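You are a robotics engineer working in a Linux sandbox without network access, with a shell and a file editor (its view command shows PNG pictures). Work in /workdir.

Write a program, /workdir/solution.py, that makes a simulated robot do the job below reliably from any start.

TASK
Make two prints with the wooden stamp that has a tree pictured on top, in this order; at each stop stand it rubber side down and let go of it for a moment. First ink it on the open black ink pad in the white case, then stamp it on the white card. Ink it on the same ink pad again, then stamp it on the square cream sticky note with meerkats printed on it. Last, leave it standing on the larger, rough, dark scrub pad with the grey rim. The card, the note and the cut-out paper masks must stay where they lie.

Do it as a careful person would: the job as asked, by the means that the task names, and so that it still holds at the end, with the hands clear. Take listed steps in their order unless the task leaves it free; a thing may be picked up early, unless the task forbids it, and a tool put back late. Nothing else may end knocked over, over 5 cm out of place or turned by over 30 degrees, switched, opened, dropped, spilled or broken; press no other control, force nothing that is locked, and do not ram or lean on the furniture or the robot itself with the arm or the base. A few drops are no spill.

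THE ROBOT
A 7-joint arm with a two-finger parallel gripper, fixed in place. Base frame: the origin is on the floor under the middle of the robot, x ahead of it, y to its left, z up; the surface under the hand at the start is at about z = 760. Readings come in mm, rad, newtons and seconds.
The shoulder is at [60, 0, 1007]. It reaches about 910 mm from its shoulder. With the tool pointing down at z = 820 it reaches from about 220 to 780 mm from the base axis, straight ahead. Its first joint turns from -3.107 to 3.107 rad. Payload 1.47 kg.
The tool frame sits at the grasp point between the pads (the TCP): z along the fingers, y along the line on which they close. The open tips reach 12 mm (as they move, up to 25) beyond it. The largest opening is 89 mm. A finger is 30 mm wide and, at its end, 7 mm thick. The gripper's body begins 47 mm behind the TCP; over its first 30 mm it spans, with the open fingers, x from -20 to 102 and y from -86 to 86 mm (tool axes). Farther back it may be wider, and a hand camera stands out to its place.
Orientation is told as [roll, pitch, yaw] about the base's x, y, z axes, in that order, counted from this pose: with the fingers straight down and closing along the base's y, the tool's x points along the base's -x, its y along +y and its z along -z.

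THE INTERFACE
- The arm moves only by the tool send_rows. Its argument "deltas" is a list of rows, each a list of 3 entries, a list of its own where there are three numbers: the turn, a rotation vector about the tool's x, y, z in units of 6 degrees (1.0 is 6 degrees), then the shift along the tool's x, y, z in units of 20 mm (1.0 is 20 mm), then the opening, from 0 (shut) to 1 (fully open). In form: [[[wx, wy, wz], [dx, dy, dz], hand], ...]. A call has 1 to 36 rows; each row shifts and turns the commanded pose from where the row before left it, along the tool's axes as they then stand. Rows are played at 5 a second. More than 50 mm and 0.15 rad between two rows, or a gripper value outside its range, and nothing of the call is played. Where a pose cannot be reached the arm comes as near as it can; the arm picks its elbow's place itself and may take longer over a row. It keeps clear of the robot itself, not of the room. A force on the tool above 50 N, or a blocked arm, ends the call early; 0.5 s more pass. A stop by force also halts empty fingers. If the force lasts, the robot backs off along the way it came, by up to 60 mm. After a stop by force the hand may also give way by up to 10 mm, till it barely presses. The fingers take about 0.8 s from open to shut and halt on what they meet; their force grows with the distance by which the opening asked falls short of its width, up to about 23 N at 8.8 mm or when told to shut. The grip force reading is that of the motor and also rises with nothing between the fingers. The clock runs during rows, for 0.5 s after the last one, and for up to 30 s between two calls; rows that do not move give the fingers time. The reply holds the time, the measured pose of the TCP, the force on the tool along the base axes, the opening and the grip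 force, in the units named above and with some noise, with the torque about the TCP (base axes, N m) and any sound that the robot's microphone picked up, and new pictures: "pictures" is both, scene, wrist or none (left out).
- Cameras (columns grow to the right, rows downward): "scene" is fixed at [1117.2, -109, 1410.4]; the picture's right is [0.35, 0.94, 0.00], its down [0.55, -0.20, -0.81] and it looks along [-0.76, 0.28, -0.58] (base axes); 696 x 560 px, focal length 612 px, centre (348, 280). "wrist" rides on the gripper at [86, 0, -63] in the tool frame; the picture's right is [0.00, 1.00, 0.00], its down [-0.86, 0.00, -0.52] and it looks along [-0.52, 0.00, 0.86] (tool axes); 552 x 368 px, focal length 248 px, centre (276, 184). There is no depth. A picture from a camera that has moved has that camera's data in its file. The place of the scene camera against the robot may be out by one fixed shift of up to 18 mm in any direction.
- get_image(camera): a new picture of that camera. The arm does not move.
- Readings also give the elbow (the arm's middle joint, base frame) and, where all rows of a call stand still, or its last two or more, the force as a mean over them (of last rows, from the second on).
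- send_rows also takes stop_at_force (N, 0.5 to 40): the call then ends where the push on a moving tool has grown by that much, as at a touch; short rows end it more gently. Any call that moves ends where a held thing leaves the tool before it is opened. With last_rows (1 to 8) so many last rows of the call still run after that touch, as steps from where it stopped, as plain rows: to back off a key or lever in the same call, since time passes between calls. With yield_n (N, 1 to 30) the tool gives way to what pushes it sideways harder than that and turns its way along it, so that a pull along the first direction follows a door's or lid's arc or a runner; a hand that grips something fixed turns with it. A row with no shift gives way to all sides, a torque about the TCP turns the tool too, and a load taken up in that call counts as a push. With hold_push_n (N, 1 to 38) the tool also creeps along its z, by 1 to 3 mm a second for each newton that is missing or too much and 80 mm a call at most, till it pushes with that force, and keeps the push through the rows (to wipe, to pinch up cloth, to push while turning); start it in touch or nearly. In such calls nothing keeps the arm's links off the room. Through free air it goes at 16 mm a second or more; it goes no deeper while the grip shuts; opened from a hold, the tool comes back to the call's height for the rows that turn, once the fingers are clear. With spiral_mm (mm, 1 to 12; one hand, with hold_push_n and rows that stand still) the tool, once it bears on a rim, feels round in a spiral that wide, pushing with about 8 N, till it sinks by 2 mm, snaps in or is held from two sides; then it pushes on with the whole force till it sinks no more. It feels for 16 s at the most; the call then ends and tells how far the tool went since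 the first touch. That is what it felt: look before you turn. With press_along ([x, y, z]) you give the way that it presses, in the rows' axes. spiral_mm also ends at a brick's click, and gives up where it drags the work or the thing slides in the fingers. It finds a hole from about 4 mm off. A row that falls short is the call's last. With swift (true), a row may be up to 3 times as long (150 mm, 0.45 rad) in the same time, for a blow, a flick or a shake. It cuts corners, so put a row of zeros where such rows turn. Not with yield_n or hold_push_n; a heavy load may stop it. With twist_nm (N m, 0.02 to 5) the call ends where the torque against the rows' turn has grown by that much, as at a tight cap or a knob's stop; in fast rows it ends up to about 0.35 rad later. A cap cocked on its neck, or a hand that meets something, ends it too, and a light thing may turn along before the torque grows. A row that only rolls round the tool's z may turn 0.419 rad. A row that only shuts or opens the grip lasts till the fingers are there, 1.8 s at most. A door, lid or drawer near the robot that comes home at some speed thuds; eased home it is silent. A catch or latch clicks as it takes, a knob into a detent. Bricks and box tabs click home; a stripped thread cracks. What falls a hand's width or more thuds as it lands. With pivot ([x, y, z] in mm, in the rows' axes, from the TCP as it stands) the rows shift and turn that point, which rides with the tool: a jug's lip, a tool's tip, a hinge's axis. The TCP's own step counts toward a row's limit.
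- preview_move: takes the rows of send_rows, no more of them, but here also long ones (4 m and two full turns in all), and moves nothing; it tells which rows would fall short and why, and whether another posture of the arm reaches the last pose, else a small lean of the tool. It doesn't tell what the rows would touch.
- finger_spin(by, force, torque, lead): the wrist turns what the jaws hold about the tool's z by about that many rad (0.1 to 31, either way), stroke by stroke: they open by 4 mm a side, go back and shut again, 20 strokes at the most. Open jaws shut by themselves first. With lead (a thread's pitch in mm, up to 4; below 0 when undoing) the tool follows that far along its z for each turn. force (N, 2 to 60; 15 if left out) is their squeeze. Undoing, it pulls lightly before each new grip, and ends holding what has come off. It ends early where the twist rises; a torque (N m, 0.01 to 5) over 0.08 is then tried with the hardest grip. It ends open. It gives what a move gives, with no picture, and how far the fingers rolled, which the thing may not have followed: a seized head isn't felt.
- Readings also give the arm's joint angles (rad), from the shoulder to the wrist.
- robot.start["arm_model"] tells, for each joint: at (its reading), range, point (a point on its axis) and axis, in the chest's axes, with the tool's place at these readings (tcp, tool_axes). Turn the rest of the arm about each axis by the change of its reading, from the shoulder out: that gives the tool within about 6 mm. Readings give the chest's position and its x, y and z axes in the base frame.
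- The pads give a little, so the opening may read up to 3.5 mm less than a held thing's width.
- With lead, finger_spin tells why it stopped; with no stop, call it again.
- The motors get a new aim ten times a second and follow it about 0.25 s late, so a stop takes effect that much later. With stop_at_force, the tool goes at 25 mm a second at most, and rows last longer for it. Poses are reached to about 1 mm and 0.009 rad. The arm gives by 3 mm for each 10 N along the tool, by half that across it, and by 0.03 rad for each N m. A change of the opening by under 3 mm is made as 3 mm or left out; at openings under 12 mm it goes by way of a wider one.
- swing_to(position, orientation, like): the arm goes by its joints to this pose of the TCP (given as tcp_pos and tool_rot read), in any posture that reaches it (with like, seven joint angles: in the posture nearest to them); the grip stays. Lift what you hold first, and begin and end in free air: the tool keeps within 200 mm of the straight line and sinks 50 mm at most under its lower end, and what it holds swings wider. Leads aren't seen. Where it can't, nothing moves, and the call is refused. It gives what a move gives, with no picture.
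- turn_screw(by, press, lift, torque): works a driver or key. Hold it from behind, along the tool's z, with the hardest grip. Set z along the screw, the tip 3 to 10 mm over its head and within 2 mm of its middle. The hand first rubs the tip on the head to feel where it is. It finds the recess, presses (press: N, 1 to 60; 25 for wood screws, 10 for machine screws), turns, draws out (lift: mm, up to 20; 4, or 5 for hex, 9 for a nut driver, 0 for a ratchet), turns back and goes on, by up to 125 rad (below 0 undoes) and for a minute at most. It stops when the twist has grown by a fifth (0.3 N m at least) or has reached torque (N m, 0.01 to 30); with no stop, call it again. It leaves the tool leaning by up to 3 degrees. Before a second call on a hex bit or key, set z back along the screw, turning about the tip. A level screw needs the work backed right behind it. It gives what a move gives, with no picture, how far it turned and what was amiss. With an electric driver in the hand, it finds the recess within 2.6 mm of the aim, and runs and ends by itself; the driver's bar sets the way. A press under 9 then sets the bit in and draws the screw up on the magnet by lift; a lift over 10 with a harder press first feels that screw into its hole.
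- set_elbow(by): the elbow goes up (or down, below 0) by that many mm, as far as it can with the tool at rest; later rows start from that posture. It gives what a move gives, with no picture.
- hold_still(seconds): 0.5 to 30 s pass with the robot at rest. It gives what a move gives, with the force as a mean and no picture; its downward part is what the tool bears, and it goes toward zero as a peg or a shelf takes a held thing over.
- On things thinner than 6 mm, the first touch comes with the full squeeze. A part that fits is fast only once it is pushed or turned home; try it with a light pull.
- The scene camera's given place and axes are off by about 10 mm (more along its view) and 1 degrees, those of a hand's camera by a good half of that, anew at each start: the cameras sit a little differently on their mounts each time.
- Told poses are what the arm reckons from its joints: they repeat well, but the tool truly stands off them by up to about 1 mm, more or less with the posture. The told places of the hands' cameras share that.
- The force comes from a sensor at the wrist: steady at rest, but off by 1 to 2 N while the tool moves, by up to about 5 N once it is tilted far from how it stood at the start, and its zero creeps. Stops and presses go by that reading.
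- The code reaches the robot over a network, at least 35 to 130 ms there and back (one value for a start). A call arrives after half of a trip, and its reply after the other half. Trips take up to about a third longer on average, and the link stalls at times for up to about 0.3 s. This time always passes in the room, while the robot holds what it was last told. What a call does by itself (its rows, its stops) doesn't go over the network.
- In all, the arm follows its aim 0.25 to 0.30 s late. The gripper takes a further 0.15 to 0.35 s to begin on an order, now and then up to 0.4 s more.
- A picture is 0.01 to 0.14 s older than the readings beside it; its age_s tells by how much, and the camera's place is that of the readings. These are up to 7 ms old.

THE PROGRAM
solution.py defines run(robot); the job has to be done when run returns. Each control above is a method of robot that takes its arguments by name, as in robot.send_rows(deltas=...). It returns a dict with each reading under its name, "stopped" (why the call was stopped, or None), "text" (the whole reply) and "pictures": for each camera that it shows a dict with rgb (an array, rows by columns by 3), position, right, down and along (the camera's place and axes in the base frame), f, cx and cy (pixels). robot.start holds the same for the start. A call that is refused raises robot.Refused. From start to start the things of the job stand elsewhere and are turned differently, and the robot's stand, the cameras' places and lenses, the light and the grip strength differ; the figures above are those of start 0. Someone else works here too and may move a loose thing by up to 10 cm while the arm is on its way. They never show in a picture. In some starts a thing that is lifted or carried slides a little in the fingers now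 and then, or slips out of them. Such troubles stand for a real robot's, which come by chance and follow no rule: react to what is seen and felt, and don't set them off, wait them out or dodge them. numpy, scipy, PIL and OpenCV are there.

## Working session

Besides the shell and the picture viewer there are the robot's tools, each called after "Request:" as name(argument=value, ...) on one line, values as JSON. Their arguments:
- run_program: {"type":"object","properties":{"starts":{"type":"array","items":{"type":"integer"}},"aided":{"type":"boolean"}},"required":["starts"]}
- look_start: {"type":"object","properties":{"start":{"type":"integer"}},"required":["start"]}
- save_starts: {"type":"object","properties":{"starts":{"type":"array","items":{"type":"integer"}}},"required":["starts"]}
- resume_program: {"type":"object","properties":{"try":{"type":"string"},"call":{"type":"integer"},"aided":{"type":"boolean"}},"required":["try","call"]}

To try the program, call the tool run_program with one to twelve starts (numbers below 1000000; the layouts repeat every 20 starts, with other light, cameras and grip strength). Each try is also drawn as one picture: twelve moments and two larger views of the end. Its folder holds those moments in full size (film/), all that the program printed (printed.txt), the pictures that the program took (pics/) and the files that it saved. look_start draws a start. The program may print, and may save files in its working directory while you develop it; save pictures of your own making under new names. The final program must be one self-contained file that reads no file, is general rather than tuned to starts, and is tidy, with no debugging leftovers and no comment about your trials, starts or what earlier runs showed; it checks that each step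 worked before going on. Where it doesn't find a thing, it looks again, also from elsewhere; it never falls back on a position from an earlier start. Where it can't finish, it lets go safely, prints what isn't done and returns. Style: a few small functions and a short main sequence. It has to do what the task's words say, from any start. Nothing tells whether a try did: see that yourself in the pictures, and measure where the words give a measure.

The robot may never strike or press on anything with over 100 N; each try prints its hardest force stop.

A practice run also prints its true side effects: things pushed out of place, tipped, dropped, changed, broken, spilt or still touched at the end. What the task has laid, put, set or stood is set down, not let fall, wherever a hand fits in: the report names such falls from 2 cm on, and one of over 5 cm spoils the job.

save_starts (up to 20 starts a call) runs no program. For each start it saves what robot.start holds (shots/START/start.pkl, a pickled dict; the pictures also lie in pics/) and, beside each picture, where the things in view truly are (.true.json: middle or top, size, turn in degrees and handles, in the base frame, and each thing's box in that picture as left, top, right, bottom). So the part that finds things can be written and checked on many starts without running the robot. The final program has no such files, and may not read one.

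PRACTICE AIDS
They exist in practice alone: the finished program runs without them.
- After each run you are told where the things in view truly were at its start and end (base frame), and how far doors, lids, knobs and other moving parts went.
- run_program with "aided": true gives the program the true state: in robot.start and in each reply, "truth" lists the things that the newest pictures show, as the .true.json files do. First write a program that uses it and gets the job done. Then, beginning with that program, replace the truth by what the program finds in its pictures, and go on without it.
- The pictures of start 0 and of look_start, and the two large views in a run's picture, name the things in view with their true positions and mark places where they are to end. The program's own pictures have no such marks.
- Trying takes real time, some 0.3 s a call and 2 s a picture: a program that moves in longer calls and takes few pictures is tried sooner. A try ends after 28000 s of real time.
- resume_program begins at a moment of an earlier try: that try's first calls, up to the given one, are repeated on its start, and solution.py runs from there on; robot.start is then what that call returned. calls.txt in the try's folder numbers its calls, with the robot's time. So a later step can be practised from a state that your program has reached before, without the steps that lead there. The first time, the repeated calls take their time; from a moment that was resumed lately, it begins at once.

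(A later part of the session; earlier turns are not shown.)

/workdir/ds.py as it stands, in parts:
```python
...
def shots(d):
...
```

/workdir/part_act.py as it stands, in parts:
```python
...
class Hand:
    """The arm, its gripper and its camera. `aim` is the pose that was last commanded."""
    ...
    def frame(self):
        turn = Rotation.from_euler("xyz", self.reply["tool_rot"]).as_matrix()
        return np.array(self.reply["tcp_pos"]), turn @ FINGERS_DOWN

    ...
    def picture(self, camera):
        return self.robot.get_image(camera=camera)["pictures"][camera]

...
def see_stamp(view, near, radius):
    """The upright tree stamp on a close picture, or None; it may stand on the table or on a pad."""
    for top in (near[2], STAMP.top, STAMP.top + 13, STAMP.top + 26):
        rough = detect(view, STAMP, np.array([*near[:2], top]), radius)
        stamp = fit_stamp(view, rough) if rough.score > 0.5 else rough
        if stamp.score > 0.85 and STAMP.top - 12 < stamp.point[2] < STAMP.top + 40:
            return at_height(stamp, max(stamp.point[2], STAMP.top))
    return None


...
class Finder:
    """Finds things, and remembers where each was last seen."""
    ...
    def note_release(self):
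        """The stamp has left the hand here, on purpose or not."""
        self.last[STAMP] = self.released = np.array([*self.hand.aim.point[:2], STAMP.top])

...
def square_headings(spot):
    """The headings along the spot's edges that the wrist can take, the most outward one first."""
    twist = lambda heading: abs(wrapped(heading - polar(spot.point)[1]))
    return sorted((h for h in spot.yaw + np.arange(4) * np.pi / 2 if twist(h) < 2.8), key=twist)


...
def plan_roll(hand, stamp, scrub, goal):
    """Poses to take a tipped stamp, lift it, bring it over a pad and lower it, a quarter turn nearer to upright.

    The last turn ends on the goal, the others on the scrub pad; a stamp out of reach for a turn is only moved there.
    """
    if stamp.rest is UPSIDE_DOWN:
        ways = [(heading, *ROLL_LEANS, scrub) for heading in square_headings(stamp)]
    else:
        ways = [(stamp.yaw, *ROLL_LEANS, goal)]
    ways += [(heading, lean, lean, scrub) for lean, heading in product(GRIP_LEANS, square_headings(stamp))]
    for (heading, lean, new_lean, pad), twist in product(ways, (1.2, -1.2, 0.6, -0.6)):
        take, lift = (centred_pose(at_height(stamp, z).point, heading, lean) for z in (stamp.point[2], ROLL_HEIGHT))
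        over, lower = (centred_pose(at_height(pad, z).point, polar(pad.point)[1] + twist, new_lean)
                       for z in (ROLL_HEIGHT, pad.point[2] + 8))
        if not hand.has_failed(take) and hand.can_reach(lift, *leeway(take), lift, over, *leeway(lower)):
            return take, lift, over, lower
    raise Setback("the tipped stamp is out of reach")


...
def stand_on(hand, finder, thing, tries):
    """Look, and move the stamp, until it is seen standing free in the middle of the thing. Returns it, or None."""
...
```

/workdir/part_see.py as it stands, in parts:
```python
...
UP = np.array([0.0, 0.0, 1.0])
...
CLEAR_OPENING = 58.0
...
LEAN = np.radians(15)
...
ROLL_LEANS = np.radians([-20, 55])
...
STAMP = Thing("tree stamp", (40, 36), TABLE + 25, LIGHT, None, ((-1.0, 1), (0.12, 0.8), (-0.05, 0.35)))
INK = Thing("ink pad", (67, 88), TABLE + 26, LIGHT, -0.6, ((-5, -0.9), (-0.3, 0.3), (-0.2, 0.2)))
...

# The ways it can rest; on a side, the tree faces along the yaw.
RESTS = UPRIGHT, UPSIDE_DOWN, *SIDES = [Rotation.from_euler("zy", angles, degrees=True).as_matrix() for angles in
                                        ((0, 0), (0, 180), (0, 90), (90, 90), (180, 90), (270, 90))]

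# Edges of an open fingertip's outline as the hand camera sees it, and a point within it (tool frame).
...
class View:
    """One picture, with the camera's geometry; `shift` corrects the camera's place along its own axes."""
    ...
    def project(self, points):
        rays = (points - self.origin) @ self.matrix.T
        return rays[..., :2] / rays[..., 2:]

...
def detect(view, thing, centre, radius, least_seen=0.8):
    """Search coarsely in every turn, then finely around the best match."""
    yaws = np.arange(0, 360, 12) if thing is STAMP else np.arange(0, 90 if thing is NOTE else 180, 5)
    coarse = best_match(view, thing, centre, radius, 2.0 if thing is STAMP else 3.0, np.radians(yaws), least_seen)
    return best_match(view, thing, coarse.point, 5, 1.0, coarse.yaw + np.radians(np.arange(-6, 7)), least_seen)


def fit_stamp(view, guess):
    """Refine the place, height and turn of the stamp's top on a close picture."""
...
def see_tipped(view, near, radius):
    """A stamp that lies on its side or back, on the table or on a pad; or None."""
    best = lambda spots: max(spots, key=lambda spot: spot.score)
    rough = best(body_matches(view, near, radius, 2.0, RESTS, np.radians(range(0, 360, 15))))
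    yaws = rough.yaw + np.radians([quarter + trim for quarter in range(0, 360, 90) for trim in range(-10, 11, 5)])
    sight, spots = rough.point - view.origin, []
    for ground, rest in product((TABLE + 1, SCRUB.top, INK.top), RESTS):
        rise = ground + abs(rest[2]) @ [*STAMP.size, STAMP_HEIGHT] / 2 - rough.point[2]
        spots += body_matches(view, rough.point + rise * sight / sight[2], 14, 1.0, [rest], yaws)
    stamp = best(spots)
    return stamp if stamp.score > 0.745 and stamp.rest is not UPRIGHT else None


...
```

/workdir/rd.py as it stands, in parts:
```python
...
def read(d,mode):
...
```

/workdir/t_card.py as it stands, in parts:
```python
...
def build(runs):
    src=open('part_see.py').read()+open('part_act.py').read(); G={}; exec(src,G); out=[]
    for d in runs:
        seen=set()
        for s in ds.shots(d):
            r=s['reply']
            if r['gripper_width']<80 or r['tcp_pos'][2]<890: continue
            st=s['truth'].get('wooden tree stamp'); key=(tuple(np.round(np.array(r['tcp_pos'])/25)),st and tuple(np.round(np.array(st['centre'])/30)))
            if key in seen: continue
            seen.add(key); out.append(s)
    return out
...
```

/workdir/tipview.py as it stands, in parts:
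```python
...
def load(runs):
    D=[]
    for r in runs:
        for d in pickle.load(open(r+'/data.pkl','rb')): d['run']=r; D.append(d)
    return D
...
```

Request:
run_program(starts=[21,42,49], aided=true)

```text
start 21: the program ran to its end; ended at 2843 s after 1439 calls; force stops 0; side effects: none; picture: runs/022_start21/film.png
truly, at the start (base frame, mm): wooden tree stamp middle [671.0, 148.0, 772.0], turned 118.0 degrees; black ink pad middle [743.0, 288.0, 777.0], turned -84.0 degrees; white stamped card middle [609.0, 505.0, 763.0], its own corners [[558.0, 569.0, 763.0], [558.0, 442.0, 763.0], [660.0, 442.0, 763.0], [660.0, 569.0, 763.0]], 100% lying open; stamped sticky note middle [588.0, 357.0, 765.0], its own corners [[550.0, 395.0, 763.0], [551.0, 319.0, 763.0], [626.0, 319.0, 768.0], [625.0, 395.0, 768.0]], 100% lying open; stamp scrub pad middle [367.0, 499.0, 767.0], turned -136.0 degrees; cream card middle [565.0, -10.0, 760.0], its own corners [[525.0, 40.0, 760.0], [531.0, -64.0, 760.0], [605.0, -61.0, 760.0], [599.0, 44.0, 760.0]], 100% lying open; blue card middle [560.0, -150.0, 760.0], its own corners [[527.0, -95.0, 760.0], [519.0, -200.0, 760.0], [593.0, -205.0, 760.0], [601.0, -100.0, 760.0]], 100% lying open; lid of the red ink pad middle [697.0, 0.0, 777.0], turned to -0.0 degrees (shut 0.0, open 170.0); red ink pad middle [700.0, 0.0, 767.0], turned -90.0 degrees; lid of the blue ink pad middle [697.0, -150.0, 777.0], turned to -0.0 degrees (shut 0.0, open 170.0); blue ink pad middle [700.0, -150.0, 767.0], turned -90.0 degrees; pink card middle [565.0, -295.0, 760.0], its own corners [[526.0, -244.0, 760.0], [530.0, -349.0, 760.0], [604.0, -346.0, 760.0], [600.0, -241.0, 760.0]], 100% lying open; curled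 spare mask middle [560.0, 255.0, 764.0], its own corners [[545.0, 289.0, 763.0], [546.0, 221.0, 763.0], [584.0, 243.0, 767.0], [587.0, 254.0, 767.0]], 100% lying open; lid of the green ink pad middle [697.0, -300.0, 777.0], turned to -0.0 degrees (shut 0.0, open 170.0); green ink pad middle [700.0, -300.0, 767.0], turned -90.0 degrees
truly, at the end (base frame, mm): wooden tree stamp middle [725.0, 350.0, 781.0], turned 57.0 degrees; black ink pad middle [747.0, 288.0, 777.0], turned -84.0 degrees; white stamped card middle [609.0, 506.0, 763.0], its own corners [[558.0, 569.0, 763.0], [559.0, 442.0, 763.0], [660.0, 443.0, 763.0], [660.0, 570.0, 763.0]], 100% lying open; stamped sticky note middle [588.0, 357.0, 765.0], its own corners [[550.0, 395.0, 763.0], [551.0, 319.0, 763.0], [626.0, 320.0, 768.0], [626.0, 396.0, 768.0]], 100% lying open; stamp scrub pad middle [367.0, 499.0, 767.0], turned -136.0 degrees; pink card middle [565.0, -295.0, 760.0], its own corners [[526.0, -244.0, 760.0], [530.0, -349.0, 760.0], [604.0, -346.0, 760.0], [600.0, -241.0, 760.0]], 100% lying open
truly, parts that move: lid of the red ink pad turns from 0 (shut) to 170 (open) degrees: -0 at the start, -0 to -0 on the way, -0 at the end; lid of the blue ink pad turns from 0 (shut) to 170 (open) degrees: -0 at the start, -0 to -0 on the way, -0 at the end; lid of the green ink pad turns from 0 (shut) to 170 (open) degrees: -0 at the start, -0 to -0 on the way, -0 at the end
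DROP ([650.0, 342.0, 781.0], 90)
On the way to the white card: dropped.
DROP ([736.0, 170.0, 772.0], 180)
On the way to the white card: dropped.
DROP ([641.0, 253.0, 776.0], 179)
On the way to the sticky note: dropped.
DROP ([727.0, 350.0, 784.0], 34)
On the way to the sticky note: dropped.
On the way to the ink pad: the tree stamp is not to be seen.
On the way to the ink pad: the fingers missed the tipped stamp.
On the way to the ink pad: the tree stamp is not to be seen.
On the way to the ink pad: the tree stamp is not to be seen.
On the way to the ink pad: the tree stamp is not to be seen.
On the way to the ink pad: the tree stamp is not to be seen.
On the way to the ink pad: the tree stamp is not to be seen.
On the way to the ink pad: the tree stamp is not to be seen.
On the way to the ink pad: the tree stamp is not to be seen.
On the way to the ink pad: the tree stamp is not to be seen.
On the way to the ink pad: the tree stamp is not to be seen.
Stopped: the stamp could not be stood on the ink pad. Not done: the print on the note, the stamp's place on the scrub pad.

start 42: the program ran to its end; ended at 953 s after 637 calls; force stops 0; side effects: none; picture: runs/022_start42/film.png
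truly, at the start (base frame, mm): wooden tree stamp middle [361.0, 148.0, 772.0], turned -77.0 degrees; black ink pad middle [743.0, 238.0, 777.0], turned -84.0 degrees; white stamped card middle [609.0, 455.0, 763.0], its own corners [[558.0, 519.0, 763.0], [558.0, 392.0, 763.0], [660.0, 392.0, 763.0], [660.0, 519.0, 763.0]], 100% lying open; stamped sticky note middle [588.0, 307.0, 765.0], its own corners [[550.0, 345.0, 763.0], [551.0, 269.0, 763.0], [626.0, 269.0, 768.0], [625.0, 345.0, 768.0]], 100% lying open; stamp scrub pad middle [428.0, 483.0, 767.0], turned 17.0 degrees
truly, at the end (base frame, mm): wooden tree stamp middle [430.0, 484.0, 787.0], turned 16.0 degrees; black ink pad middle [745.0, 240.0, 777.0], turned -84.0 degrees; white stamped card middle [609.0, 456.0, 763.0], its own corners [[558.0, 519.0, 763.0], [560.0, 392.0, 763.0], [661.0, 393.0, 763.0], [659.0, 520.0, 763.0]], 100% lying open; stamped sticky note middle [589.0, 307.0, 763.0], its own corners [[551.0, 345.0, 763.0], [551.0, 269.0, 763.0], [627.0, 269.0, 763.0], [626.0, 345.0, 763.0]], 100% lying open; stamp scrub pad middle [428.0, 483.0, 767.0], turned 17.0 degrees; flat meerkat mask middle [575.0, 419.0, 764.0], its own corners [[560.0, 453.0, 764.0], [561.0, 385.0, 763.0], [600.0, 407.0, 764.0], [602.0, 418.0, 764.0]], 100% lying open; grid paper pad middle [667.0, 380.0, 761.0], turned -90.0 degrees; curled spare mask middle [560.0, 205.0, 764.0], its own corners [[545.0, 239.0, 763.0], [547.0, 171.0, 763.0], [585.0, 193.0, 767.0], [587.0, 204.0, 767.0]], 100% lying open; curled spare mask middle [631.0, 231.0, 764.0], its own corners [[624.0, 268.0, 764.0], [609.0, 203.0, 764.0], [653.0, 214.0, 766.0], [658.0, 224.0, 766.0]], 100% lying open; meerkat stamp middle [742.0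, 495.0, 783.0], turned -87.0 degrees; large acrylic block middle [749.0, 489.0, 771.0], turned -86.0 degrees; ink pad lid middle [745.0, 239.0, 767.0], turned -84.0 degrees
truly, parts that move: lid of the red ink pad turns from 0 (shut) to 170 (open) degrees: -0 at the start, -0 to -0 on the way, -0 at the end; lid of the blue ink pad turns from 0 (shut) to 170 (open) degrees: -0 at the start, -0 to -0 on the way, -0 at the end
DROP ([710.0, 308.0, 783.0], 90)
On the way to the white card: dropped.
DROP ([733.0, 108.0, 772.0], 180)
On the way to the white card: dropped.
On the way to the ink pad: the arm stopped in row 4: the held thing left the tool; the commanded pose is now the measured one.
On the way to the white card: the arm stopped in row 11: the held thing left the tool; the commanded pose is now the measured one.
DROP ([749.0, 113.0, 772.0], 180)
On the way to the sticky note: dropped.
DROP ([744.0, 92.0, 772.0], 180)
On the way to the sticky note: dropped.
On the way to the ink pad: the arm stopped in row 7: the held thing left the tool; the commanded pose is now the measured one.
Both prints are made, and the stamp stands on the scrub pad.

start 49: the program ran to its end; ended at 1161 s after 691 calls; force stops 0; side effects: wooden tree stamp was let fall 4 cm into its place; picture: runs/022_start49/film.png
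truly, at the start (base frame, mm): wooden tree stamp middle [323.0, 160.0, 772.0], turned -57.0 degrees; black ink pad middle [693.0, 238.0, 777.0], turned -84.0 degrees; white stamped card middle [559.0, 455.0, 763.0], its own corners [[508.0, 519.0, 763.0], [508.0, 392.0, 763.0], [610.0, 392.0, 763.0], [610.0, 519.0, 763.0]], 100% lying open; stamped sticky note middle [538.0, 307.0, 765.0], its own corners [[500.0, 345.0, 763.0], [501.0, 269.0, 763.0], [576.0, 269.0, 768.0], [575.0, 345.0, 768.0]], 100% lying open; stamp scrub pad middle [316.0, 306.0, 767.0], turned -66.0 degrees
truly, at the end (base frame, mm): wooden tree stamp middle [678.0, 305.0, 782.0], turned -101.0 degrees; black ink pad middle [697.0, 241.0, 777.0], turned -84.0 degrees; white stamped card middle [559.0, 456.0, 763.0], its own corners [[508.0, 519.0, 763.0], [509.0, 392.0, 763.0], [611.0, 393.0, 763.0], [609.0, 520.0, 763.0]], 100% lying open; stamped sticky note middle [538.0, 307.0, 764.0], its own corners [[500.0, 345.0, 763.0], [501.0, 269.0, 763.0], [576.0, 270.0, 763.0], [575.0, 346.0, 763.0]], 100% lying open; stamp scrub pad middle [316.0, 306.0, 767.0], turned -66.0 degrees; ink pad lid middle [696.0, 240.0, 767.0], turned -84.0 degrees; curled spare mask middle [581.0, 231.0, 764.0], its own corners [[574.0, 268.0, 764.0], [559.0, 203.0, 764.0], [603.0, 214.0, 763.0], [608.0, 224.0, 763.0]], 100% lying open; grid paper pad middle [617.0, 379.0, 761.0], turned -90.0 degrees; curled spare mask middle [510.0, 205.0, 764.0], its own corners [[495.0, 239.0, 763.0], [497.0, 171.0, 763.0], [535.0, 193.0, 767.0], [537.0, 204.0, 767.0]], 100% lying open; birthday cling stamp middle [875.0, 170.0, 762.0], turned -88.0 degrees; flat meerkat mask middle [524.0, 419.0, 764.0], its own corners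 [[509.0, 453.0, 764.0], [510.0, 386.0, 763.0], [549.0, 407.0, 764.0], [551.0, 419.0, 764.0]], 100% lying open; meerkat stamp middle [692.0, 495.0, 783.0], turned -87.0 degrees; large acrylic block middle [699.0, 489.0, 771.0], turned -86.0 degrees; lid of the red ink pad middle [647.0, -50.0, 777.0], turned to -0.0 degrees (shut 0.0, open 170.0); red ink pad middle [650.0, -50.0, 767.0], turned -90.0 degrees; wooden sun stamp middle [825.0, -20.0, 772.0], turned -86.0 degrees
truly, parts that move: lid of the red ink pad turns from 0 (shut) to 170 (open) degrees: -0 at the start, -0 to -0 on the way, -0 at the end; lid of the blue ink pad turns from 0 (shut) to 170 (open) degrees: -0 at the start, -0 to -0 on the way, -0 at the end; lid of the green ink pad turns from 0 (shut) to 170 (open) degrees: -0 at the start, -0 to -0 on the way, -0 at the end
DROP ([580.0, 257.0, 776.0], 179)
On the way to the white card: dropped.
On the way to the ink pad: the arm stopped in row 5: the held thing left the tool; the commanded pose is now the measured one.
On the way to the ink pad: the tree stamp is not to be seen.
On the way to the ink pad: the arm stopped in row 4: the held thing left the tool; the commanded pose is now the measured one.
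DROP ([613.0, 256.0, 783.0], 90)
On the way to the white card: dropped.
DROP ([582.0, 252.0, 776.0], 179)
On the way to the sticky note: dropped.
DROP ([678.0, 305.0, 782.0], 33)
On the way to the sticky note: dropped.
On the way to the ink pad: the stamp is no longer under the hand.
On the way to the ink pad: the stamp is no longer under the hand.
On the way to the ink pad: the stamp is no longer under the hand.
On the way to the ink pad: the stamp is no longer under the hand.
On the way to the ink pad: the stamp is no longer under the hand.
On the way to the ink pad: the stamp is no longer under the hand.
On the way to the ink pad: the stamp is no longer under the hand.
On the way to the ink pad: the stamp is no longer under the hand.
On the way to the ink pad: the stamp is no longer under the hand.
On the way to the ink pad: the stamp is no longer under the hand.
Stopped: the stamp could not be stood on the ink pad. Not done: the print on the note, the stamp's place on the scrub pad.
```

```bash
cd /workdir && cat > slips.py <<'E'
import sys,pickle,glob,numpy as np
np.set_printoptions(precision=0,suppress=True)
for d in sys.argv[1:]:
    try: L=pickle.load(open(d+'/log.pkl','rb'))
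    except Exception: continue
    T=None;kind='';holding=False;res=[];prev=None;pend=None
    for e in L:
        if e[0]=='fn' and e[1] in('plan_roll','plan_grip'): kind='R' if e[1]=='plan_roll' else 'n'
        if e[0]=='call':
            o=e[-1]
            for t in o.get('truth',[]):
                if t['name']=='wooden tree stamp':
                    T=t
                    if pend is not None and not holding: res[pend]+=f"->{np.array(t['centre'])} tilt{t['tilt']}]"; pend=None
            if e[2]=='send_rows':
                op=e[3]['deltas'][0][2]; w=o['gripper_width']
                if not holding and op==0 and w>18 and not o['stopped']: holding=True;t0=o['time'];res.append(kind)
                elif holding and (op>0 or w<18 or 'left the tool' in o['text']):
                    holding=False
                    if op==0: res[-1]+=f"[SLIP {e[1]} {o['time']-t0:.1f}s w{prev:.0f} at{np.array(o['tcp_pos'])}"; pend=len(res)-1
                prev=w
    print(d[5:],' '.join(res))
E
python slips.py runs/01[0-7]* runs/02*
```

```text
010_start0 n n n n n
010_start15 n n n n n[SLIP 183 7.4s w40 at[161. 426. 835.]->[156. 407. 787.] tilt0] n
010_start5 
011_start1 n n n n n
011_start17 n n n n n
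011_start2 n n n n n
011_start3 n n n n n
011_start4 n n n n n
011_start5 n
015_start42 n
015_start5 n n n n n
015_start56 n n n n n
015_start6 
015_start7 n n n n n
015_start8 n n n n n
017_start10 n n n n n
017_start11 n n n n n
017_start12 n n n n n
017_start13 n n n n n
017_start14 n n n n n
017_start18 n n n n n
017_start19 n n n n n
017_start42 n n n n[SLIP 157 3.0s w40 at[646. 286. 836.]->[714. 328. 775.] tilt180]
017_start6 n n n n n n n
017_start9 n n n n n
020_start21 n n
020_start22 n n
020_start35 n n R R n R R n n n R R R n n R R R R n n
020_start38 n n R R n R R n n n R R n R R n n
021_start21 n n R R n R R[SLIP 206 4.4s w36 at[572. 428. 843.]->[521. 436. 775.] tilt9] n n n n n R R[SLIP 431 2.4s w35 at[384. 501. 848.]->[368. 487. 795.] tilt90] R n[SLIP 466 2.8s w40 at[691. 280. 835.]->[761. 279. 798.] tilt0] n n R[SLIP 579 6.7s w25 at[376. 498. 847.]->[475. 475. 778.] tilt90]
021_start22 n n R R n R R n n n R R n R n n
021_start27 n n R R n R R n n n R n R n n[SLIP 462 4.6s w36 at[272. 338. 834.]->[335. 347. 787.] tilt0] n
021_start33 n n R R n n R R R[SLIP 230 4.4s w36 at[567. 283. 844.]->[528. 263. 775.] tilt0] n n[SLIP 291 3.5s w40 at[644. 412. 835.]->[691. 349. 775.] tilt0] n n n[SLIP 396 1.4s w40 at[609. 457. 836.]->[611. 458. 776.] tilt0] n[SLIP 414 3.4s w40 at[668. 322. 835.]->[645. 399. 776.] tilt0] n n R R n n n n
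022_start21 n n R n R R n n n R R n
022_start42 n n R R n R[SLIP 172 2.8s w36 at[721. 134. 848.]->[737. 130. 780.] tilt90] R n[SLIP 227 3.9s w40 at[619. 441. 834.]->[666. 385. 776.] tilt1] n n n n R R n R R[SLIP 513 3.6s w36 at[559. 422. 845.]->[539. 401. 775.] tilt0] n n n
022_start49 n n R R[SLIP 103 3.0s w41 at[406. 326. 847.]->[360. 386. 779.] tilt157] R R[SLIP 255 1.4s w40 at[321. 317. 847.]->[309. 316. 787.] tilt180] R R n R n n n R R n
```

```bash
cd /workdir && cat > t_lean.py <<'E'
import pickle,glob,numpy as np,ds,cv2
from tl import load
import part_see as S
out=[]
for r in sorted(glob.glob('runs/02[0-9]_*')):
    seen={}
    for s in ds.shots(r):
        t=s['truth'].get('wooden tree stamp'); rp=s['reply']
        if not t or not(8<t['tilt']<86 or 96<t['tilt']<172) or rp['gripper_width']<50: continue
        tcp=np.array(rp['tcp_pos']); c=np.array(t['centre'])
        if np.linalg.norm((tcp-c)[:2])>135 or tcp[2]>965: continue
        key=tuple(c); k2=tuple((tcp/20).round())
        if k2 in seen.setdefault(key,[]) or len(seen[key])>=6: continue
        seen[key].append(k2)
        tool=S.Rotation.from_euler('xyz',rp['tool_rot']).as_matrix()@S.FINGERS_DOWN
        out.append(dict(pic=load(s['file']),shift=s['shift'],frame=(tcp,tool),truth=t,near=tcp+30*tool[:,0],run=r,file=s['file'],w=rp['gripper_width']))
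pickle.dump(out,open('v/leaning.pkl','wb')); print(len(out))
T=[]
for i,d in enumerate(out):
    v=S.View(d['pic'],d['shift']); u=v.project(np.array(d['truth']['centre']))
    a=cv2.getRectSubPix(np.ascontiguousarray(np.asarray(d['pic']['rgb'])[...,::-1]),(120,120),tuple(map(float,u)))
    a=cv2.resize(a,None,fx=1.5,fy=1.5,interpolation=cv2.INTER_CUBIC); cv2.putText(a,f"{i} {d['run'][5:]} {d['truth']['tilt']}",(2,12),0,.45,(0,0,255)); T.append(a)
while len(T)%7: T.append(T[-1]*0)
cv2.imwrite('v/b.png',np.vstack([np.hstack(T[i:i+7]) for i in range(0,len(T),7)]))
E
python t_lean.py
```

```text
28
```

View /workdir/v/b.png

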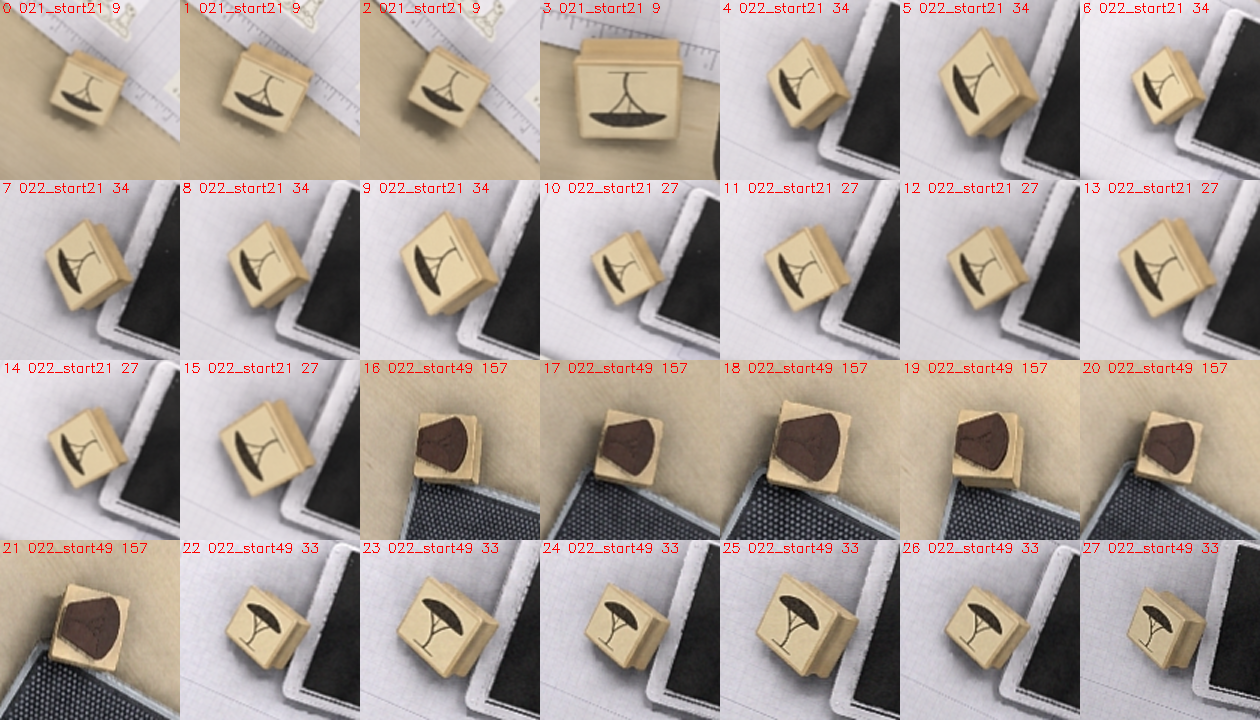

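```bash
cd /workdir && cat > t_lean2.py <<'E'
import pickle,sys,numpy as np,cv2
src=open('part_see.py').read()+open('part_act.py').read()
G={}; exec(src.replace("stamp.score > 0.745 and stamp.rest is not UPRIGHT","True"),G); globals().update({k:v for k,v in G.items() if k[0]!='_'})
np.set_printoptions(precision=1,suppress=True)
D=pickle.load(open('v/leaning.pkl','rb'))
R0=list(RESTS); R1=R0+[Rotation.from_euler("zy",(a,30),degrees=True).as_matrix() for a in (0,90,45)]
for i,d in enumerate(D):
    v=View(d['pic'],d['shift']); c=np.array(d['truth']['centre']); near=np.array([*c[:2],785.])
    o=f"{i} tilt {d['truth']['tilt']} "
    r=detect(v,STAMP,near,60); f=fit_stamp(v,r); o+=f"tree {r.score:.2f} {r.point-c} fit {f.score:.2f} {f.point-c} | "
    for R in (R0,R1):
        G['RESTS']=R; s=see_tipped(v,near,60); o+=f"{s.score:.2f} rest {[k for k,x in enumerate(R) if x is s.rest][0]} {s.point-c} yaw {(np.degrees(s.yaw)-d['truth']['yaw']+45)%90-45:.0f} | "
    print(o)
E
python t_lean2.py
```

```text
0 tilt 9 tree 0.96 [-0.2  2.  10. ] fit 0.96 [-5.8  1.  -6.2] | 0.56 rest 3 [6.  2.7 4. ] yaw 6 | 0.57 rest 6 [ 5.3  3.4 19.8] yaw 6 | 
1 tilt 9 tree 0.97 [ 0.4  2.1 10. ] fit 0.95 [-6.4  1.1 -4.1] | 0.58 rest 4 [11.4  4.1 31. ] yaw 1 | 0.57 rest 6 [2.8 1.8 6.8] yaw 11 | 
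2 tilt 9 tree 0.98 [ 0.4  2.1 10. ] fit 0.98 [-0.5  1.4  2.9] | 0.51 rest 0 [ 0.   4.5 23.5] yaw 6 | 0.54 rest 8 [-2.9  1.7 23.3] yaw -44 | 
3 tilt 9 tree 0.95 [ 0.7  1.2 10. ] fit 0.94 [-5.1 -0.1 -0.2] | 0.58 rest 4 [ 8.9  3.7 19. ] yaw 1 | 0.60 rest 6 [ 8.3  7.7 31.8] yaw 6 | 
4 tilt 34 tree 0.85 [2.3 7.9 1. ] fit 0.76 [ -1.7  10.2 -30.4] | 0.84 rest 0 [2.1 0.9 2.5] yaw 4 | 0.84 rest 0 [2.1 0.9 2.5] yaw 4 | 
5 tilt 34 tree 0.85 [1.  7.1 1. ] fit 0.74 [ -2.    9.7 -22.9] | 0.84 rest 0 [2.1 0.9 2.5] yaw 4 | 0.84 rest 6 [ 1.8  0.2 -2.2] yaw 4 | 
6 tilt 34 tree 0.91 [0.4 6.3 1. ] fit 0.79 [ -4.7   6.5 -28.2] | 0.84 rest 0 [3.2 2.1 2.5] yaw 4 | 0.84 rest 0 [3.2 2.1 2.5] yaw 4 | 
7 tilt 34 tree 0.92 [0.3 6.4 1. ] fit 0.77 [ -4.6   6.4 -21.8] | 0.84 rest 0 [3.2 2.1 2.5] yaw -1 | 0.84 rest 6 [ 1.5  0.9 -2.2] yaw 4 | 
8 tilt 34 tree 0.91 [1.  7.1 1. ] fit 0.79 [ -2.7   7.  -22.8] | 0.84 rest 0 [3.2 2.  2.5] yaw 4 | 0.84 rest 0 [3.2 2.  2.5] yaw 4 | 
9 tilt 34 tree 0.91 [0.3 6.4 1. ] fit 0.76 [ -2.6   6.6 -17.1] | 0.84 rest 0 [3.2 2.  2.5] yaw 4 | 0.84 rest 0 [3.2 2.  2.5] yaw 4 | 
10 tilt 27 tree 0.94 [-1.5  5.5  4. ] fit 0.89 [ -6.9   4.6 -23.5] | 0.86 rest 0 [ 1.   1.4 -7.5] yaw -2 | 0.86 rest 0 [ 1.   1.4 -7.5] yaw -2 | 
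11 tilt 27 tree 0.95 [-2.   4.6  4. ] fit 0.88 [ -8.1   4.3 -21.6] | 0.86 rest 0 [ 0.7  1.3 -7.5] yaw -2 | 0.86 rest 0 [ 0.7  1.3 -7.5] yaw -2 | 
12 tilt 27 tree 0.95 [-0.6  4.9  4. ] fit 0.89 [ -4.4   5.9 -19.6] | 0.86 rest 0 [3.2 2.  5.5] yaw -2 | 0.86 rest 0 [3.2 2.  5.5] yaw -2 | 
13 tilt 27 tree 0.94 [-1.5  5.5  4. ] fit 0.87 [ -4.9   5.8 -16.4] | 0.85 rest 0 [ 1.5  1.9 -7.5] yaw -2 | 0.85 rest 0 [ 1.5  1.9 -7.5] yaw -2 | 
14 tilt 27 tree 0.94 [-0.6  4.9  4. ] fit 0.91 [ -5.5   4.3 -19.5] | 0.85 rest 0 [ 1.4  1.3 -7.5] yaw -2 | 0.86 rest 7 [ 0.4  0.7 -0.2] yaw -2 | 
15 tilt 27 tree 0.96 [-2.   4.6  4. ] fit 0.89 [ -5.6   4.2 -14.2] | 0.85 rest 0 [ 1.   1.1 -7.5] yaw -2 | 0.85 rest 0 [ 1.   1.1 -7.5] yaw -2 | 
16 tilt 157 tree 0.63 [-9.8 21.9  6. ] fit 0.55 [ -85.7   69.6 -204.5] | 0.78 rest 1 [ 0.6  2.9 -5.5] yaw -5 | 0.78 rest 1 [ 0.6  2.9 -5.5] yaw -5 | 
17 tilt 157 tree 0.62 [17.4 -5.4  6. ] fit 0.23 [ 20.1  -7.2 -13.8] | 0.74 rest 1 [ 0.8  1.7 -5.5] yaw 0 | 0.74 rest 1 [ 0.8  1.7 -5.5] yaw 0 | 
18 tilt 157 tree 0.62 [17.4 -5.4  6. ] fit 0.26 [20.3 -2.  38.6] | 0.73 rest 1 [ 1.7  2.3 -5.5] yaw 0 | 0.73 rest 1 [ 1.7  2.3 -5.5] yaw 0 | 
19 tilt 157 tree 0.62 [-7.8 21.7  6. ] fit 0.53 [ -59.7   92.8 -215.8] | 0.78 rest 1 [ 1.1  2.9 -5.5] yaw -5 | 0.78 rest 1 [ 1.1  2.9 -5.5] yaw -5 | 
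20 tilt 157 tree 0.62 [17.4 -5.4  6. ] fit 0.25 [ 21.7  -8.3 -14.8] | 0.72 rest 1 [ 0.5  1.7 -5.5] yaw 0 | 0.72 rest 1 [ 0.5  1.7 -5.5] yaw 0 | 
21 tilt 157 tree 0.61 [17.5 -5.5  6. ] fit 0.29 [21.6 -5.3  2.5] | 0.72 rest 1 [ 1.4  2.4 -5.5] yaw 0 | 0.72 rest 1 [ 1.4  2.4 -5.5] yaw 0 | 
22 tilt 33 tree 0.94 [-1.6  7.9  3. ] fit 0.82 [-3.1  7.7 -7.8] | 0.84 rest 0 [0.2 2.  4.5] yaw 6 | 0.85 rest 6 [-0.4 -0.  -0.2] yaw 1 | 
23 tilt 33 tree 0.94 [-1.7  7.9  3. ] fit 0.81 [-2.8  7.5 -4.1] | 0.85 rest 0 [-0.8  1.9 -8.5] yaw 1 | 0.86 rest 6 [ 0.5  1.  -0.2] yaw 1 | 
24 tilt 33 tree 0.89 [-1.3  8.8  3. ] fit 0.72 [ -3.6  13.7 -33.7] | 0.85 rest 0 [-1.1  1.2 -8.5] yaw 1 | 0.85 rest 6 [-0.3  0.3 -0.2] yaw 1 | 
25 tilt 33 tree 0.87 [-1.3  8.8  3. ] fit 0.67 [ -3.4  14.  -27.7] | 0.85 rest 0 [-0.3  1.4 -8.5] yaw 1 | 0.85 rest 0 [-0.3  1.4 -8.5] yaw 1 | 
26 tilt 33 tree 0.95 [-2.   6.9  3. ] fit 0.87 [-2.5  6.9 -4.2] | 0.85 rest 0 [1.2 3.1 4.5] yaw 1 | 0.85 rest 0 [1.2 3.1 4.5] yaw 1 | 
27 tilt 33 tree 0.81 [-2.3 12.3  3. ] fit 0.63 [-14.   24.8 -50.4] | 0.83 rest 0 [-1.8  1.6 -8.5] yaw -4 | 0.84 rest 6 [ 0.2  0.7 -0.2] yaw 1 | 
```

```bash
cd /workdir && cat > fitstats.py <<'E'
import sys,pickle,glob,numpy as np
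np.set_printoptions(precision=2,suppress=True,linewidth=200)
for d in sorted(glob.glob('runs/01[157]_*')+glob.glob('runs/02*')):
    try: L=pickle.load(open(d+'/log.pkl','rb'))
    except Exception: continue
    T=None;w=88;R=[]
    for e in L:
        if e[0]=='call':
            o=e[-1]; w=o.get('gripper_width',w)
            if e[2]=='get_image':
                T=next((t for t in o.get('truth',[]) if t['name']=='wooden tree stamp'),None)
        if e[0]=='fn' and e[1]=='fit_stamp' and T and T['tilt']<4 and w>50:
            p=e[3][0]
            if np.linalg.norm(p[:2]-T['centre'][:2])<12: R.append((w>80,e[3][2],p[2]-T['foot_top_z'][1]))
    R=np.array(R)
    if len(R) and (R[:,0]==0).any(): print(d[5:].ljust(12),*[f"n {len(r)} score {np.percentile(r[:,1],[0,50])} z {np.percentile(r[:,2],[0,50,100]).round(1)} |" for r in (R[R[:,0]==1],R[R[:,0]==0])])
E
python fitstats.py
```

```text
011_start1   n 12 score [0.97 0.97] z [-6.6 -3.8 -3. ] | n 9 score [0.97 0.98] z [-5.9 -2.4 -2.1] |
011_start17  n 12 score [0.98 0.98] z [-5.1 -3.4 -2.4] | n 9 score [0.97 0.98] z [-4.  -1.4 -0.8] |
011_start2   n 12 score [0.98 0.98] z [-6.3 -4.  -2.9] | n 9 score [0.97 0.98] z [-4.6 -1.7 -1.2] |
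011_start3   n 12 score [0.98 0.98] z [-6.  -4.3 -3.3] | n 9 score [0.97 0.98] z [-3.9 -1.7 -1.5] |
011_start4   n 12 score [0.96 0.97] z [-4.5 -2.5 -1.6] | n 9 score [0.97 0.97] z [-3.5 -1.4 -1.2] |
011_start5   n 16 score [0.97 0.97] z [-3.8 -3.2 -2.5] | n 6 score [0.96 0.98] z [-2.6 -2.1 -2. ] |
015_start42  n 18 score [0.96 0.98] z [-6.  -4.7 -3.9] | n 6 score [0.98 0.98] z [-2.3 -2.2 -1.9] |
015_start5   n 12 score [0.97 0.97] z [-5.2 -3.6 -2.4] | n 9 score [0.97 0.98] z [-4.1 -2.3 -1.8] |
015_start56  n 12 score [0.97 0.97] z [-3.9 -2.3 -1.6] | n 9 score [0.97 0.98] z [-2.8 -1.1 -0.9] |
015_start6   n 6 score [0.97 0.97] z [-2.8 -2.4 -2.2] | n 5 score [0.96 0.97] z [-1.5 -1.3 -1.3] |
015_start7   n 12 score [0.97 0.97] z [-5.  -2.6 -1.9] | n 9 score [0.97 0.98] z [-3.9 -1.8 -1. ] |
015_start8   n 12 score [0.97 0.97] z [-7.9 -6.1 -5.1] | n 11 score [0.94 0.98] z [-5.1 -3.  -2.6] |
017_start10  n 12 score [0.98 0.98] z [-5.4 -3.7 -2.7] | n 9 score [0.96 0.97] z [-4.4 -2.2 -1.4] |
017_start11  n 12 score [0.96 0.96] z [-4.6 -2.1 -1.1] | n 9 score [0.96 0.97] z [-4.5 -1.4 -1. ] |
017_start12  n 12 score [0.97 0.97] z [-5.3 -2.9 -2.3] | n 9 score [0.96 0.98] z [-5.2 -2.3 -1.9] |
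017_start13  n 12 score [0.95 0.96] z [-7.6 -5.8 -4.5] | n 9 score [0.97 0.97] z [-4.3 -2.3 -1.9] |
017_start14  n 12 score [0.98 0.98] z [-5.7 -3.4 -2.6] | n 9 score [0.95 0.98] z [-3.7 -1.6 -1.4] |
017_start18  n 12 score [0.95 0.96] z [-3.2 -1.4  0.2] | n 9 score [0.96 0.97] z [-2.4 -0.3  0.2] |
017_start19  n 12 score [0.97 0.97] z [-4.9 -2.7 -2.2] | n 9 score [0.97 0.98] z [-3.3 -1.6 -1.3] |
017_start42  n 8 score [0.97 0.98] z [-6.2 -5.  -3.8] | n 8 score [0.97 0.98] z [-3.1 -2.4 -2. ] |
017_start6   n 14 score [0.97 0.97] z [-4.6 -3.  -2.4] | n 12 score [0.96 0.97] z [-3.4 -1.7 -1. ] |
017_start9   n 14 score [0.97 0.98] z [-7.8 -5.  -3.6] | n 9 score [0.96 0.97] z [-5.3 -2.6 -1.7] |
020_start21  n 3 score [0.98 0.98] z [-4.8 -4.4 -3.9] | n 3 score [0.97 0.98] z [-3.1 -3.  -3. ] |
020_start22  n 3 score [0.95 0.95] z [-1.8 -1.6 -1.4] | n 3 score [0.97 0.97] z [-1.6 -1.2 -1.1] |
020_start35  n 21 score [0.98 0.98] z [-6.9 -4.2 -2.9] | n 18 score [0.95 0.98] z [-6.1 -2.7 -1.7] |
020_start38  n 20 score [0.97 0.97] z [-4.8 -2.9 -2.4] | n 17 score [0.96 0.98] z [-4.9 -2.  -1.4] |
021_start21  n 22 score [0.98 0.98] z [-5.1 -4.  -3.1] | n 19 score [0.97 0.98] z [-3.1 -2.6 -2.1] |
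021_start22  n 20 score [0.95 0.96] z [-4.3 -2.3 -1.2] | n 18 score [0.97 0.97] z [-3.3 -1.7 -0.9] |
021_start27  n 22 score [0.97 0.98] z [-5.8 -3.4 -2. ] | n 18 score [0.97 0.98] z [-4.3 -2.2 -1.5] |
021_start33  n 32 score [0.97 0.97] z [-4.4 -2.7 -1.9] | n 25 score [0.97 0.98] z [-2.8 -1.3 -0.7] |
022_start21  n 14 score [0.98 0.98] z [-5.7 -4.5 -3.8] | n 13 score [0.98 0.98] z [-3.5 -3.2 -2.6] |
022_start42  n 26 score [0.97 0.98] z [-7.1 -4.9 -4. ] | n 21 score [0.97 0.98] z [-4.8 -2.4 -2. ] |
022_start49  n 14 score [0.94 0.95] z [-2.  -1.4 -0.7] | n 13 score [0.96 0.97] z [-1.4 -1.  -0.4] |
```

```bash
cd /workdir && python - <<'E'
s=open('part_see.py').read()
s=s.replace('''# The ways it can rest; on a side, the tree faces along the yaw.
RESTS = UPRIGHT, UPSIDE_DOWN, *SIDES = [Rotation.from_euler("zy", angles, degrees=True).as_matrix() for angles in
                                        ((0, 0), (0, 180), (0, 90), (90, 90), (180, 90), (270, 90))]
''','''# How it stands, and how it may rest after a fall: propped on an edge, on its back, or on a side
# with the tree facing along the yaw.
UPRIGHT = np.eye(3)
RESTS = PROPPED, UPSIDE_DOWN, *SIDES = [Rotation.from_euler("zy", angles, degrees=True).as_matrix() for angles in
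                                        ((0, 0), (0, 180), (0, 90), (90, 90), (180, 90), (270, 90))]
''')
s=s.replace('''    """A stamp that lies on its side or back, on the table or on a pad; or None."""''','''    """A stamp that has tipped in any way, on the table or on a pad; or None."""''')
s=s.replace('''    return stamp if stamp.score > 0.745 and stamp.rest is not UPRIGHT else None
''','''    if stamp.rest is PROPPED and detect(view, STAMP, stamp.point + 10 * UP, 20).score < 0.8:
        return None
    return stamp if stamp.score > 0.745 else None
''')
open('part_see.py','w').write(s)
s=open('part_act.py').read()
s=s.replace("if stamp.score > 0.85 and STAMP.top - 12 < stamp.point[2] < STAMP.top + 40:","if stamp.score > 0.88 and STAMP.top - 14 < stamp.point[2] < STAMP.top + 40:")
s=s.replace('''    if stamp.rest is UPSIDE_DOWN:
        ways = [(heading, *ROLL_LEANS, scrub) for heading in square_headings(stamp)]
    else:
        ways = [(stamp.yaw, *ROLL_LEANS, goal)]
''','''    if stamp.rest is UPSIDE_DOWN:
        ways = [(heading, *ROLL_LEANS, scrub) for heading in square_headings(stamp)]
    elif stamp.rest is PROPPED:
        ways = [(heading, LEAN, LEAN, goal) for heading in square_headings(stamp)]
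    else:
        ways = [(stamp.yaw, *ROLL_LEANS, goal)]
''')
open('part_act.py','w').write(s)
E
python t_tip2.py "w=0"; timeout 400 python t_tipfp2.py "w=0"; grep -n "DROP\|^[0-9]* " runs/022_start49/calls.txt | wc -l; python rd.py c runs/022_start49 | awk '$1>=520 && $1<=600' | cut -c1-110 | grep -n "w 5[78]" | head -20;  python rd.py c runs/022_start21 | awk '$1>=380 && $1<=460' | cut -c1-110 | tail -50
```

```text
{'w': 0} n 142 good 141 bad [141] low [0.75 0.76 0.76 0.76 0.77 0.79 0.79 0.79] med 0.91 lat95/max [3.82 5.68] hi/lo 0 13 
   hard [0.76 0.76 0.  ] FP [0. 0. 0. 0. 0. 0.] 70
{'w': 0} 157 [0. 0. 0.]
   runs/017_start10/pics/003_wrist.png 0.0 [1085.  808. 1468.]
   runs/017_start10/pics/038_wrist.png 0.0 [1197.  788. 1444.]
   runs/017_start10/pics/088_wrist.png 0.0 [1058. 1003. 1442.]
   runs/017_start10/pics/110_wrist.png 0.0 [1199.  789. 1444.]
   runs/017_start10/pics/141_wrist.png 0.0 [1060. 1006. 1418.]
691
4:526 send_ 3 t 952.6 [671.7 230.2 935.6] F [0.4 0.3 0.2] w 57.6  
5:527 send_ 4 t 954.1 [694.5 237.5 855.3] F [0.3 0.3 0.3] w 57.6  
19:546 send_ 3 t 978.5 [513.6 292.8 914.4] F [0.3 0.4 0.4] w 57.6  
20:547 send_ 7 t 980.6 [693.4 239.3 855.6] F [0.2 0.2 0.3] w 57.6  
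21:549 send_ 2 t 981.9 [695.3 239.7 844.3] F [0.2 0.4 0.3] w 57.6  
22:550 send_ 4 t 983.6 [694.7 239.7 818.1] F [0.2 0.3 0.5] w 57.6  
25:553 send_ 5 t 988.8 [677.  295.5 838.3] F [0.2 0.3 0.2] w 58.3  
26:554 send_ 3 t 990.0 [677.  295.5 838.3] F [0.2 0.3 0.4] w 58.3  
27:555 send_ 3 t 991.3 [676.4 295.1 870.1] F [0.2 0.4 0.4] w 58.3  
40:582 send_ 3 t 1031.1 [671.4 230.3 936.1] F [0.1 0.3 0.6] w 58.3  
41:583 send_ 7 t 1033.2 [671.6 312.6 830.9] F [0.3 0.4 0.4] w 58.3  
42:585 send_ 3 t 1035.3 [671.9 312.1 870.1] F [0.2 0.5 0.5] w 58.3  
46:593 send_ 3 t 1044.2 [671.1 231.  936.1] F [0.  0.5 0.5] w 58.3  
47:594 send_ 6 t 1046.2 [671.5 312.1 831.5] F [0.1 0.4 0.4] w 58.3  
48:596 send_ 3 t 1048.4 [672.1 312.1 869.3] F [0.  0.5 0.2] w 58.3  
380 send_ 3 t 587.1 [708.3 323.6 837.6] F [ 0.4 -0.1  0. ] w 58.3  
381 send_ 3 t 588.4 [708.2 323.1 869.4] F [ 0.2  0.1 -0.1] w 58.3  
382 send_ 3 t 590.2 [708.3 323.1 869.6] F [ 0.2  0.  -0.3] w 88.6  
383 send_ 7 t 592.2 [681.3 310.3 934.7] F [ 0.3  0.1 -0.1] w 88.6  
385 send_ 4 t 595.8 [681.4 310.3 934.7] F [ 0.2  0.2 -0.2] w 88.6  
387 send_ 5 t 599.5 [681.3 310.6 894.7] F [ 0.2  0.  -0.1] w 88.6  
389 send_ 7 t 603.6 [564.4 342.1 912.9] F [ 0.4  0.1 -0.2] w 88.6  
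391 send_ 8 t 606.0 [704.6 334.3 955.5] F [0.3 0.1 0. ] w 88.6  
393 send_ 4 t 609.4 [704.6 334.4 955.6] F [0.3 0.1 0. ] w 88.6  
395 send_ 5 t 613.0 [704.7 333.7 915.6] F [ 0.4  0.1 -0.1] w 88.6  
398 send_ 4 t 617.2 [693.  329.3 934.3] F [ 0.3  0.1 -0.4] w 88.6  
400 send_ 4 t 620.6 [693.  329.2 934.3] F [ 0.3  0.  -0.4] w 88.6  
402 send_ 5 t 624.3 [692.8 329.6 894.6] F [ 0.3  0.  -0.2] w 88.6  
404 send_ 8 t 628.6 [609.2 401.2 999. ] F [ 0.4  0.1 -0.4] w 88.6  
406 send_ 7 t 632.0 [703.2 342.3 934.4] F [ 0.1  0.  -0.3] w 88.6  
408 send_ 4 t 635.5 [703.1 342.3 934.4] F [ 0.3 -0.1 -0.1] w 88.6  
410 send_ 5 t 639.2 [702.6 341.8 894.5] F [ 0.5  0.  -0.3] w 88.6  
412 send_ 12 t 644.2 [421.9 266.1 998.2] F [ 0.4 -0.2 -0.1] w 88.6  
414 send_ 10 t 647.9 [295.  412.1 932.8] F [ 0.4  0.  -0.3] w 88.6  
416 send_ 4 t 651.3 [295.1 412.1 932.8] F [ 0.5  0.1 -0.2] w 88.6  
418 send_ 5 t 654.9 [295.3 412.3 892.9] F [ 0.3  0.1 -0.1] w 88.6  
420 send_ 12 t 659.9 [222.8 662.  997. ] F [ 0.1  0.1 -0.2] w 88.6  
422 send_ 8 t 663.3 [348.  574.3 933.1] F [ 0.2  0.1 -0.2] w 88.6  
424 send_ 4 t 666.6 [347.8 574.4 933.1] F [ 0.4  0.2 -0.2] w 88.6  
426 send_ 5 t 670.3 [347.4 573.9 892.6] F [ 0.3  0.1 -0.1] w 88.6  
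428 send_ 11 t 675.4 [166.3 439.2 997.4] F [ 0.4  0.2 -0.1] w 88.6  
430 send_ 8 t 678.9 [300.8 398.5 933. ] F [ 0.3  0.  -0.3] w 88.6  
432 send_ 4 t 682.3 [300.7 398.5 933. ] F [ 0.4  0.2 -0.2] w 88.6  
434 send_ 5 t 686.0 [300.6 398.8 892.8] F [ 0.3  0.1 -0.3] w 88.6  
436 send_ 26 t 694.0 [ 734.9  -48.1 1000.4] F [ 0.5  0.1 -0.4] w 88.6  
438 send_ 10 t 697.9 [ 739.4 -268.9  935.9] F [ 0.1 -0.1 -0.3] w 88.6  
440 send_ 4 t 701.6 [ 739.5 -268.8  936. ] F [ 0.2 -0.3 -0.3] w 88.6  
442 send_ 5 t 705.7 [ 739.9 -269.   896.7] F [ 0.3 -0.3 -0.4] w 88.6  
444 send_ 14 t 711.2 [505.2 -31.1 999.2] F [ 0.3  0.  -0.4] w 88.6  
446 send_ 14 t 715.8 [ 441.6 -341.7  935.1] F [ 0.3  0.1 -0.2] w 88.6  
448 send_ 4 t 719.4 [ 441.6 -341.7  935.2] F [ 0.4  0.  -0.3] w 88.6  
450 send_ 5 t 723.1 [ 441.9 -342.3  894.9] F [ 0.2 -0.1 -0.2] w 88.6  
452 send_ 36 t 732.8 [338.2 561.9 964.9] F [ 0.7  0.  -0.3] w 88.6  
453 send_ 21 t 737.6 [-240.9  615.1  997.6] F [0.4 0.1 0. ] w 88.6  
455 send_ 7 t 740.8 [-170.5  535.2  932.5] F [ 0.5  0.1 -0.3] w 88.6  
457 send_ 4 t 744.2 [-170.5  535.3  932.5] F [ 0.2  0.1 -0.3] w 88.6  
459 send_ 5 t 747.9 [-171.1  535.   892.8] F [0.5 0.  0. ] w 88.6  
460 set_e 0 t 749.4 [-170.9  535.   892.5] F [0.2 0.1 0. ] w 88.6  
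```

```bash
cd /workdir && python sm.py runs/022_start21 runs/022_start49 | grep shift; cat > part_res.py <<'E'

def run(robot):
    hand = Hand(robot); hand.opening = CLEAR_OPENING
    hand.shift = np.array({708: SH21, 676: SH49}[int(hand.aim.point[0] / 4) * 4])
    robot.start.setdefault('pictures', {})['scene'] = hand.picture('scene')
    finder = Finder(hand); finder.note_release()
    print(stand_on(hand, finder, INK, 5))
E
```

```text
  shift [3.5 1.8 0.5] 0.48
  shift [1.5 0.5 1.8] 0.48
```

```bash
cd /workdir && sed -i 's/{708: SH21, 676: SH49}\[int(hand.aim.point\[0\] \/ 4) \* 4\]/(3.5, 1.8, 0.5) if hand.aim.point[0] > 695 else (1.5, 0.5, 1.8)/' part_res.py && cat part_see.py part_act.py part_res.py part_dev.py > solution.py && python -c "import solution"
```

```text
(no output)
```

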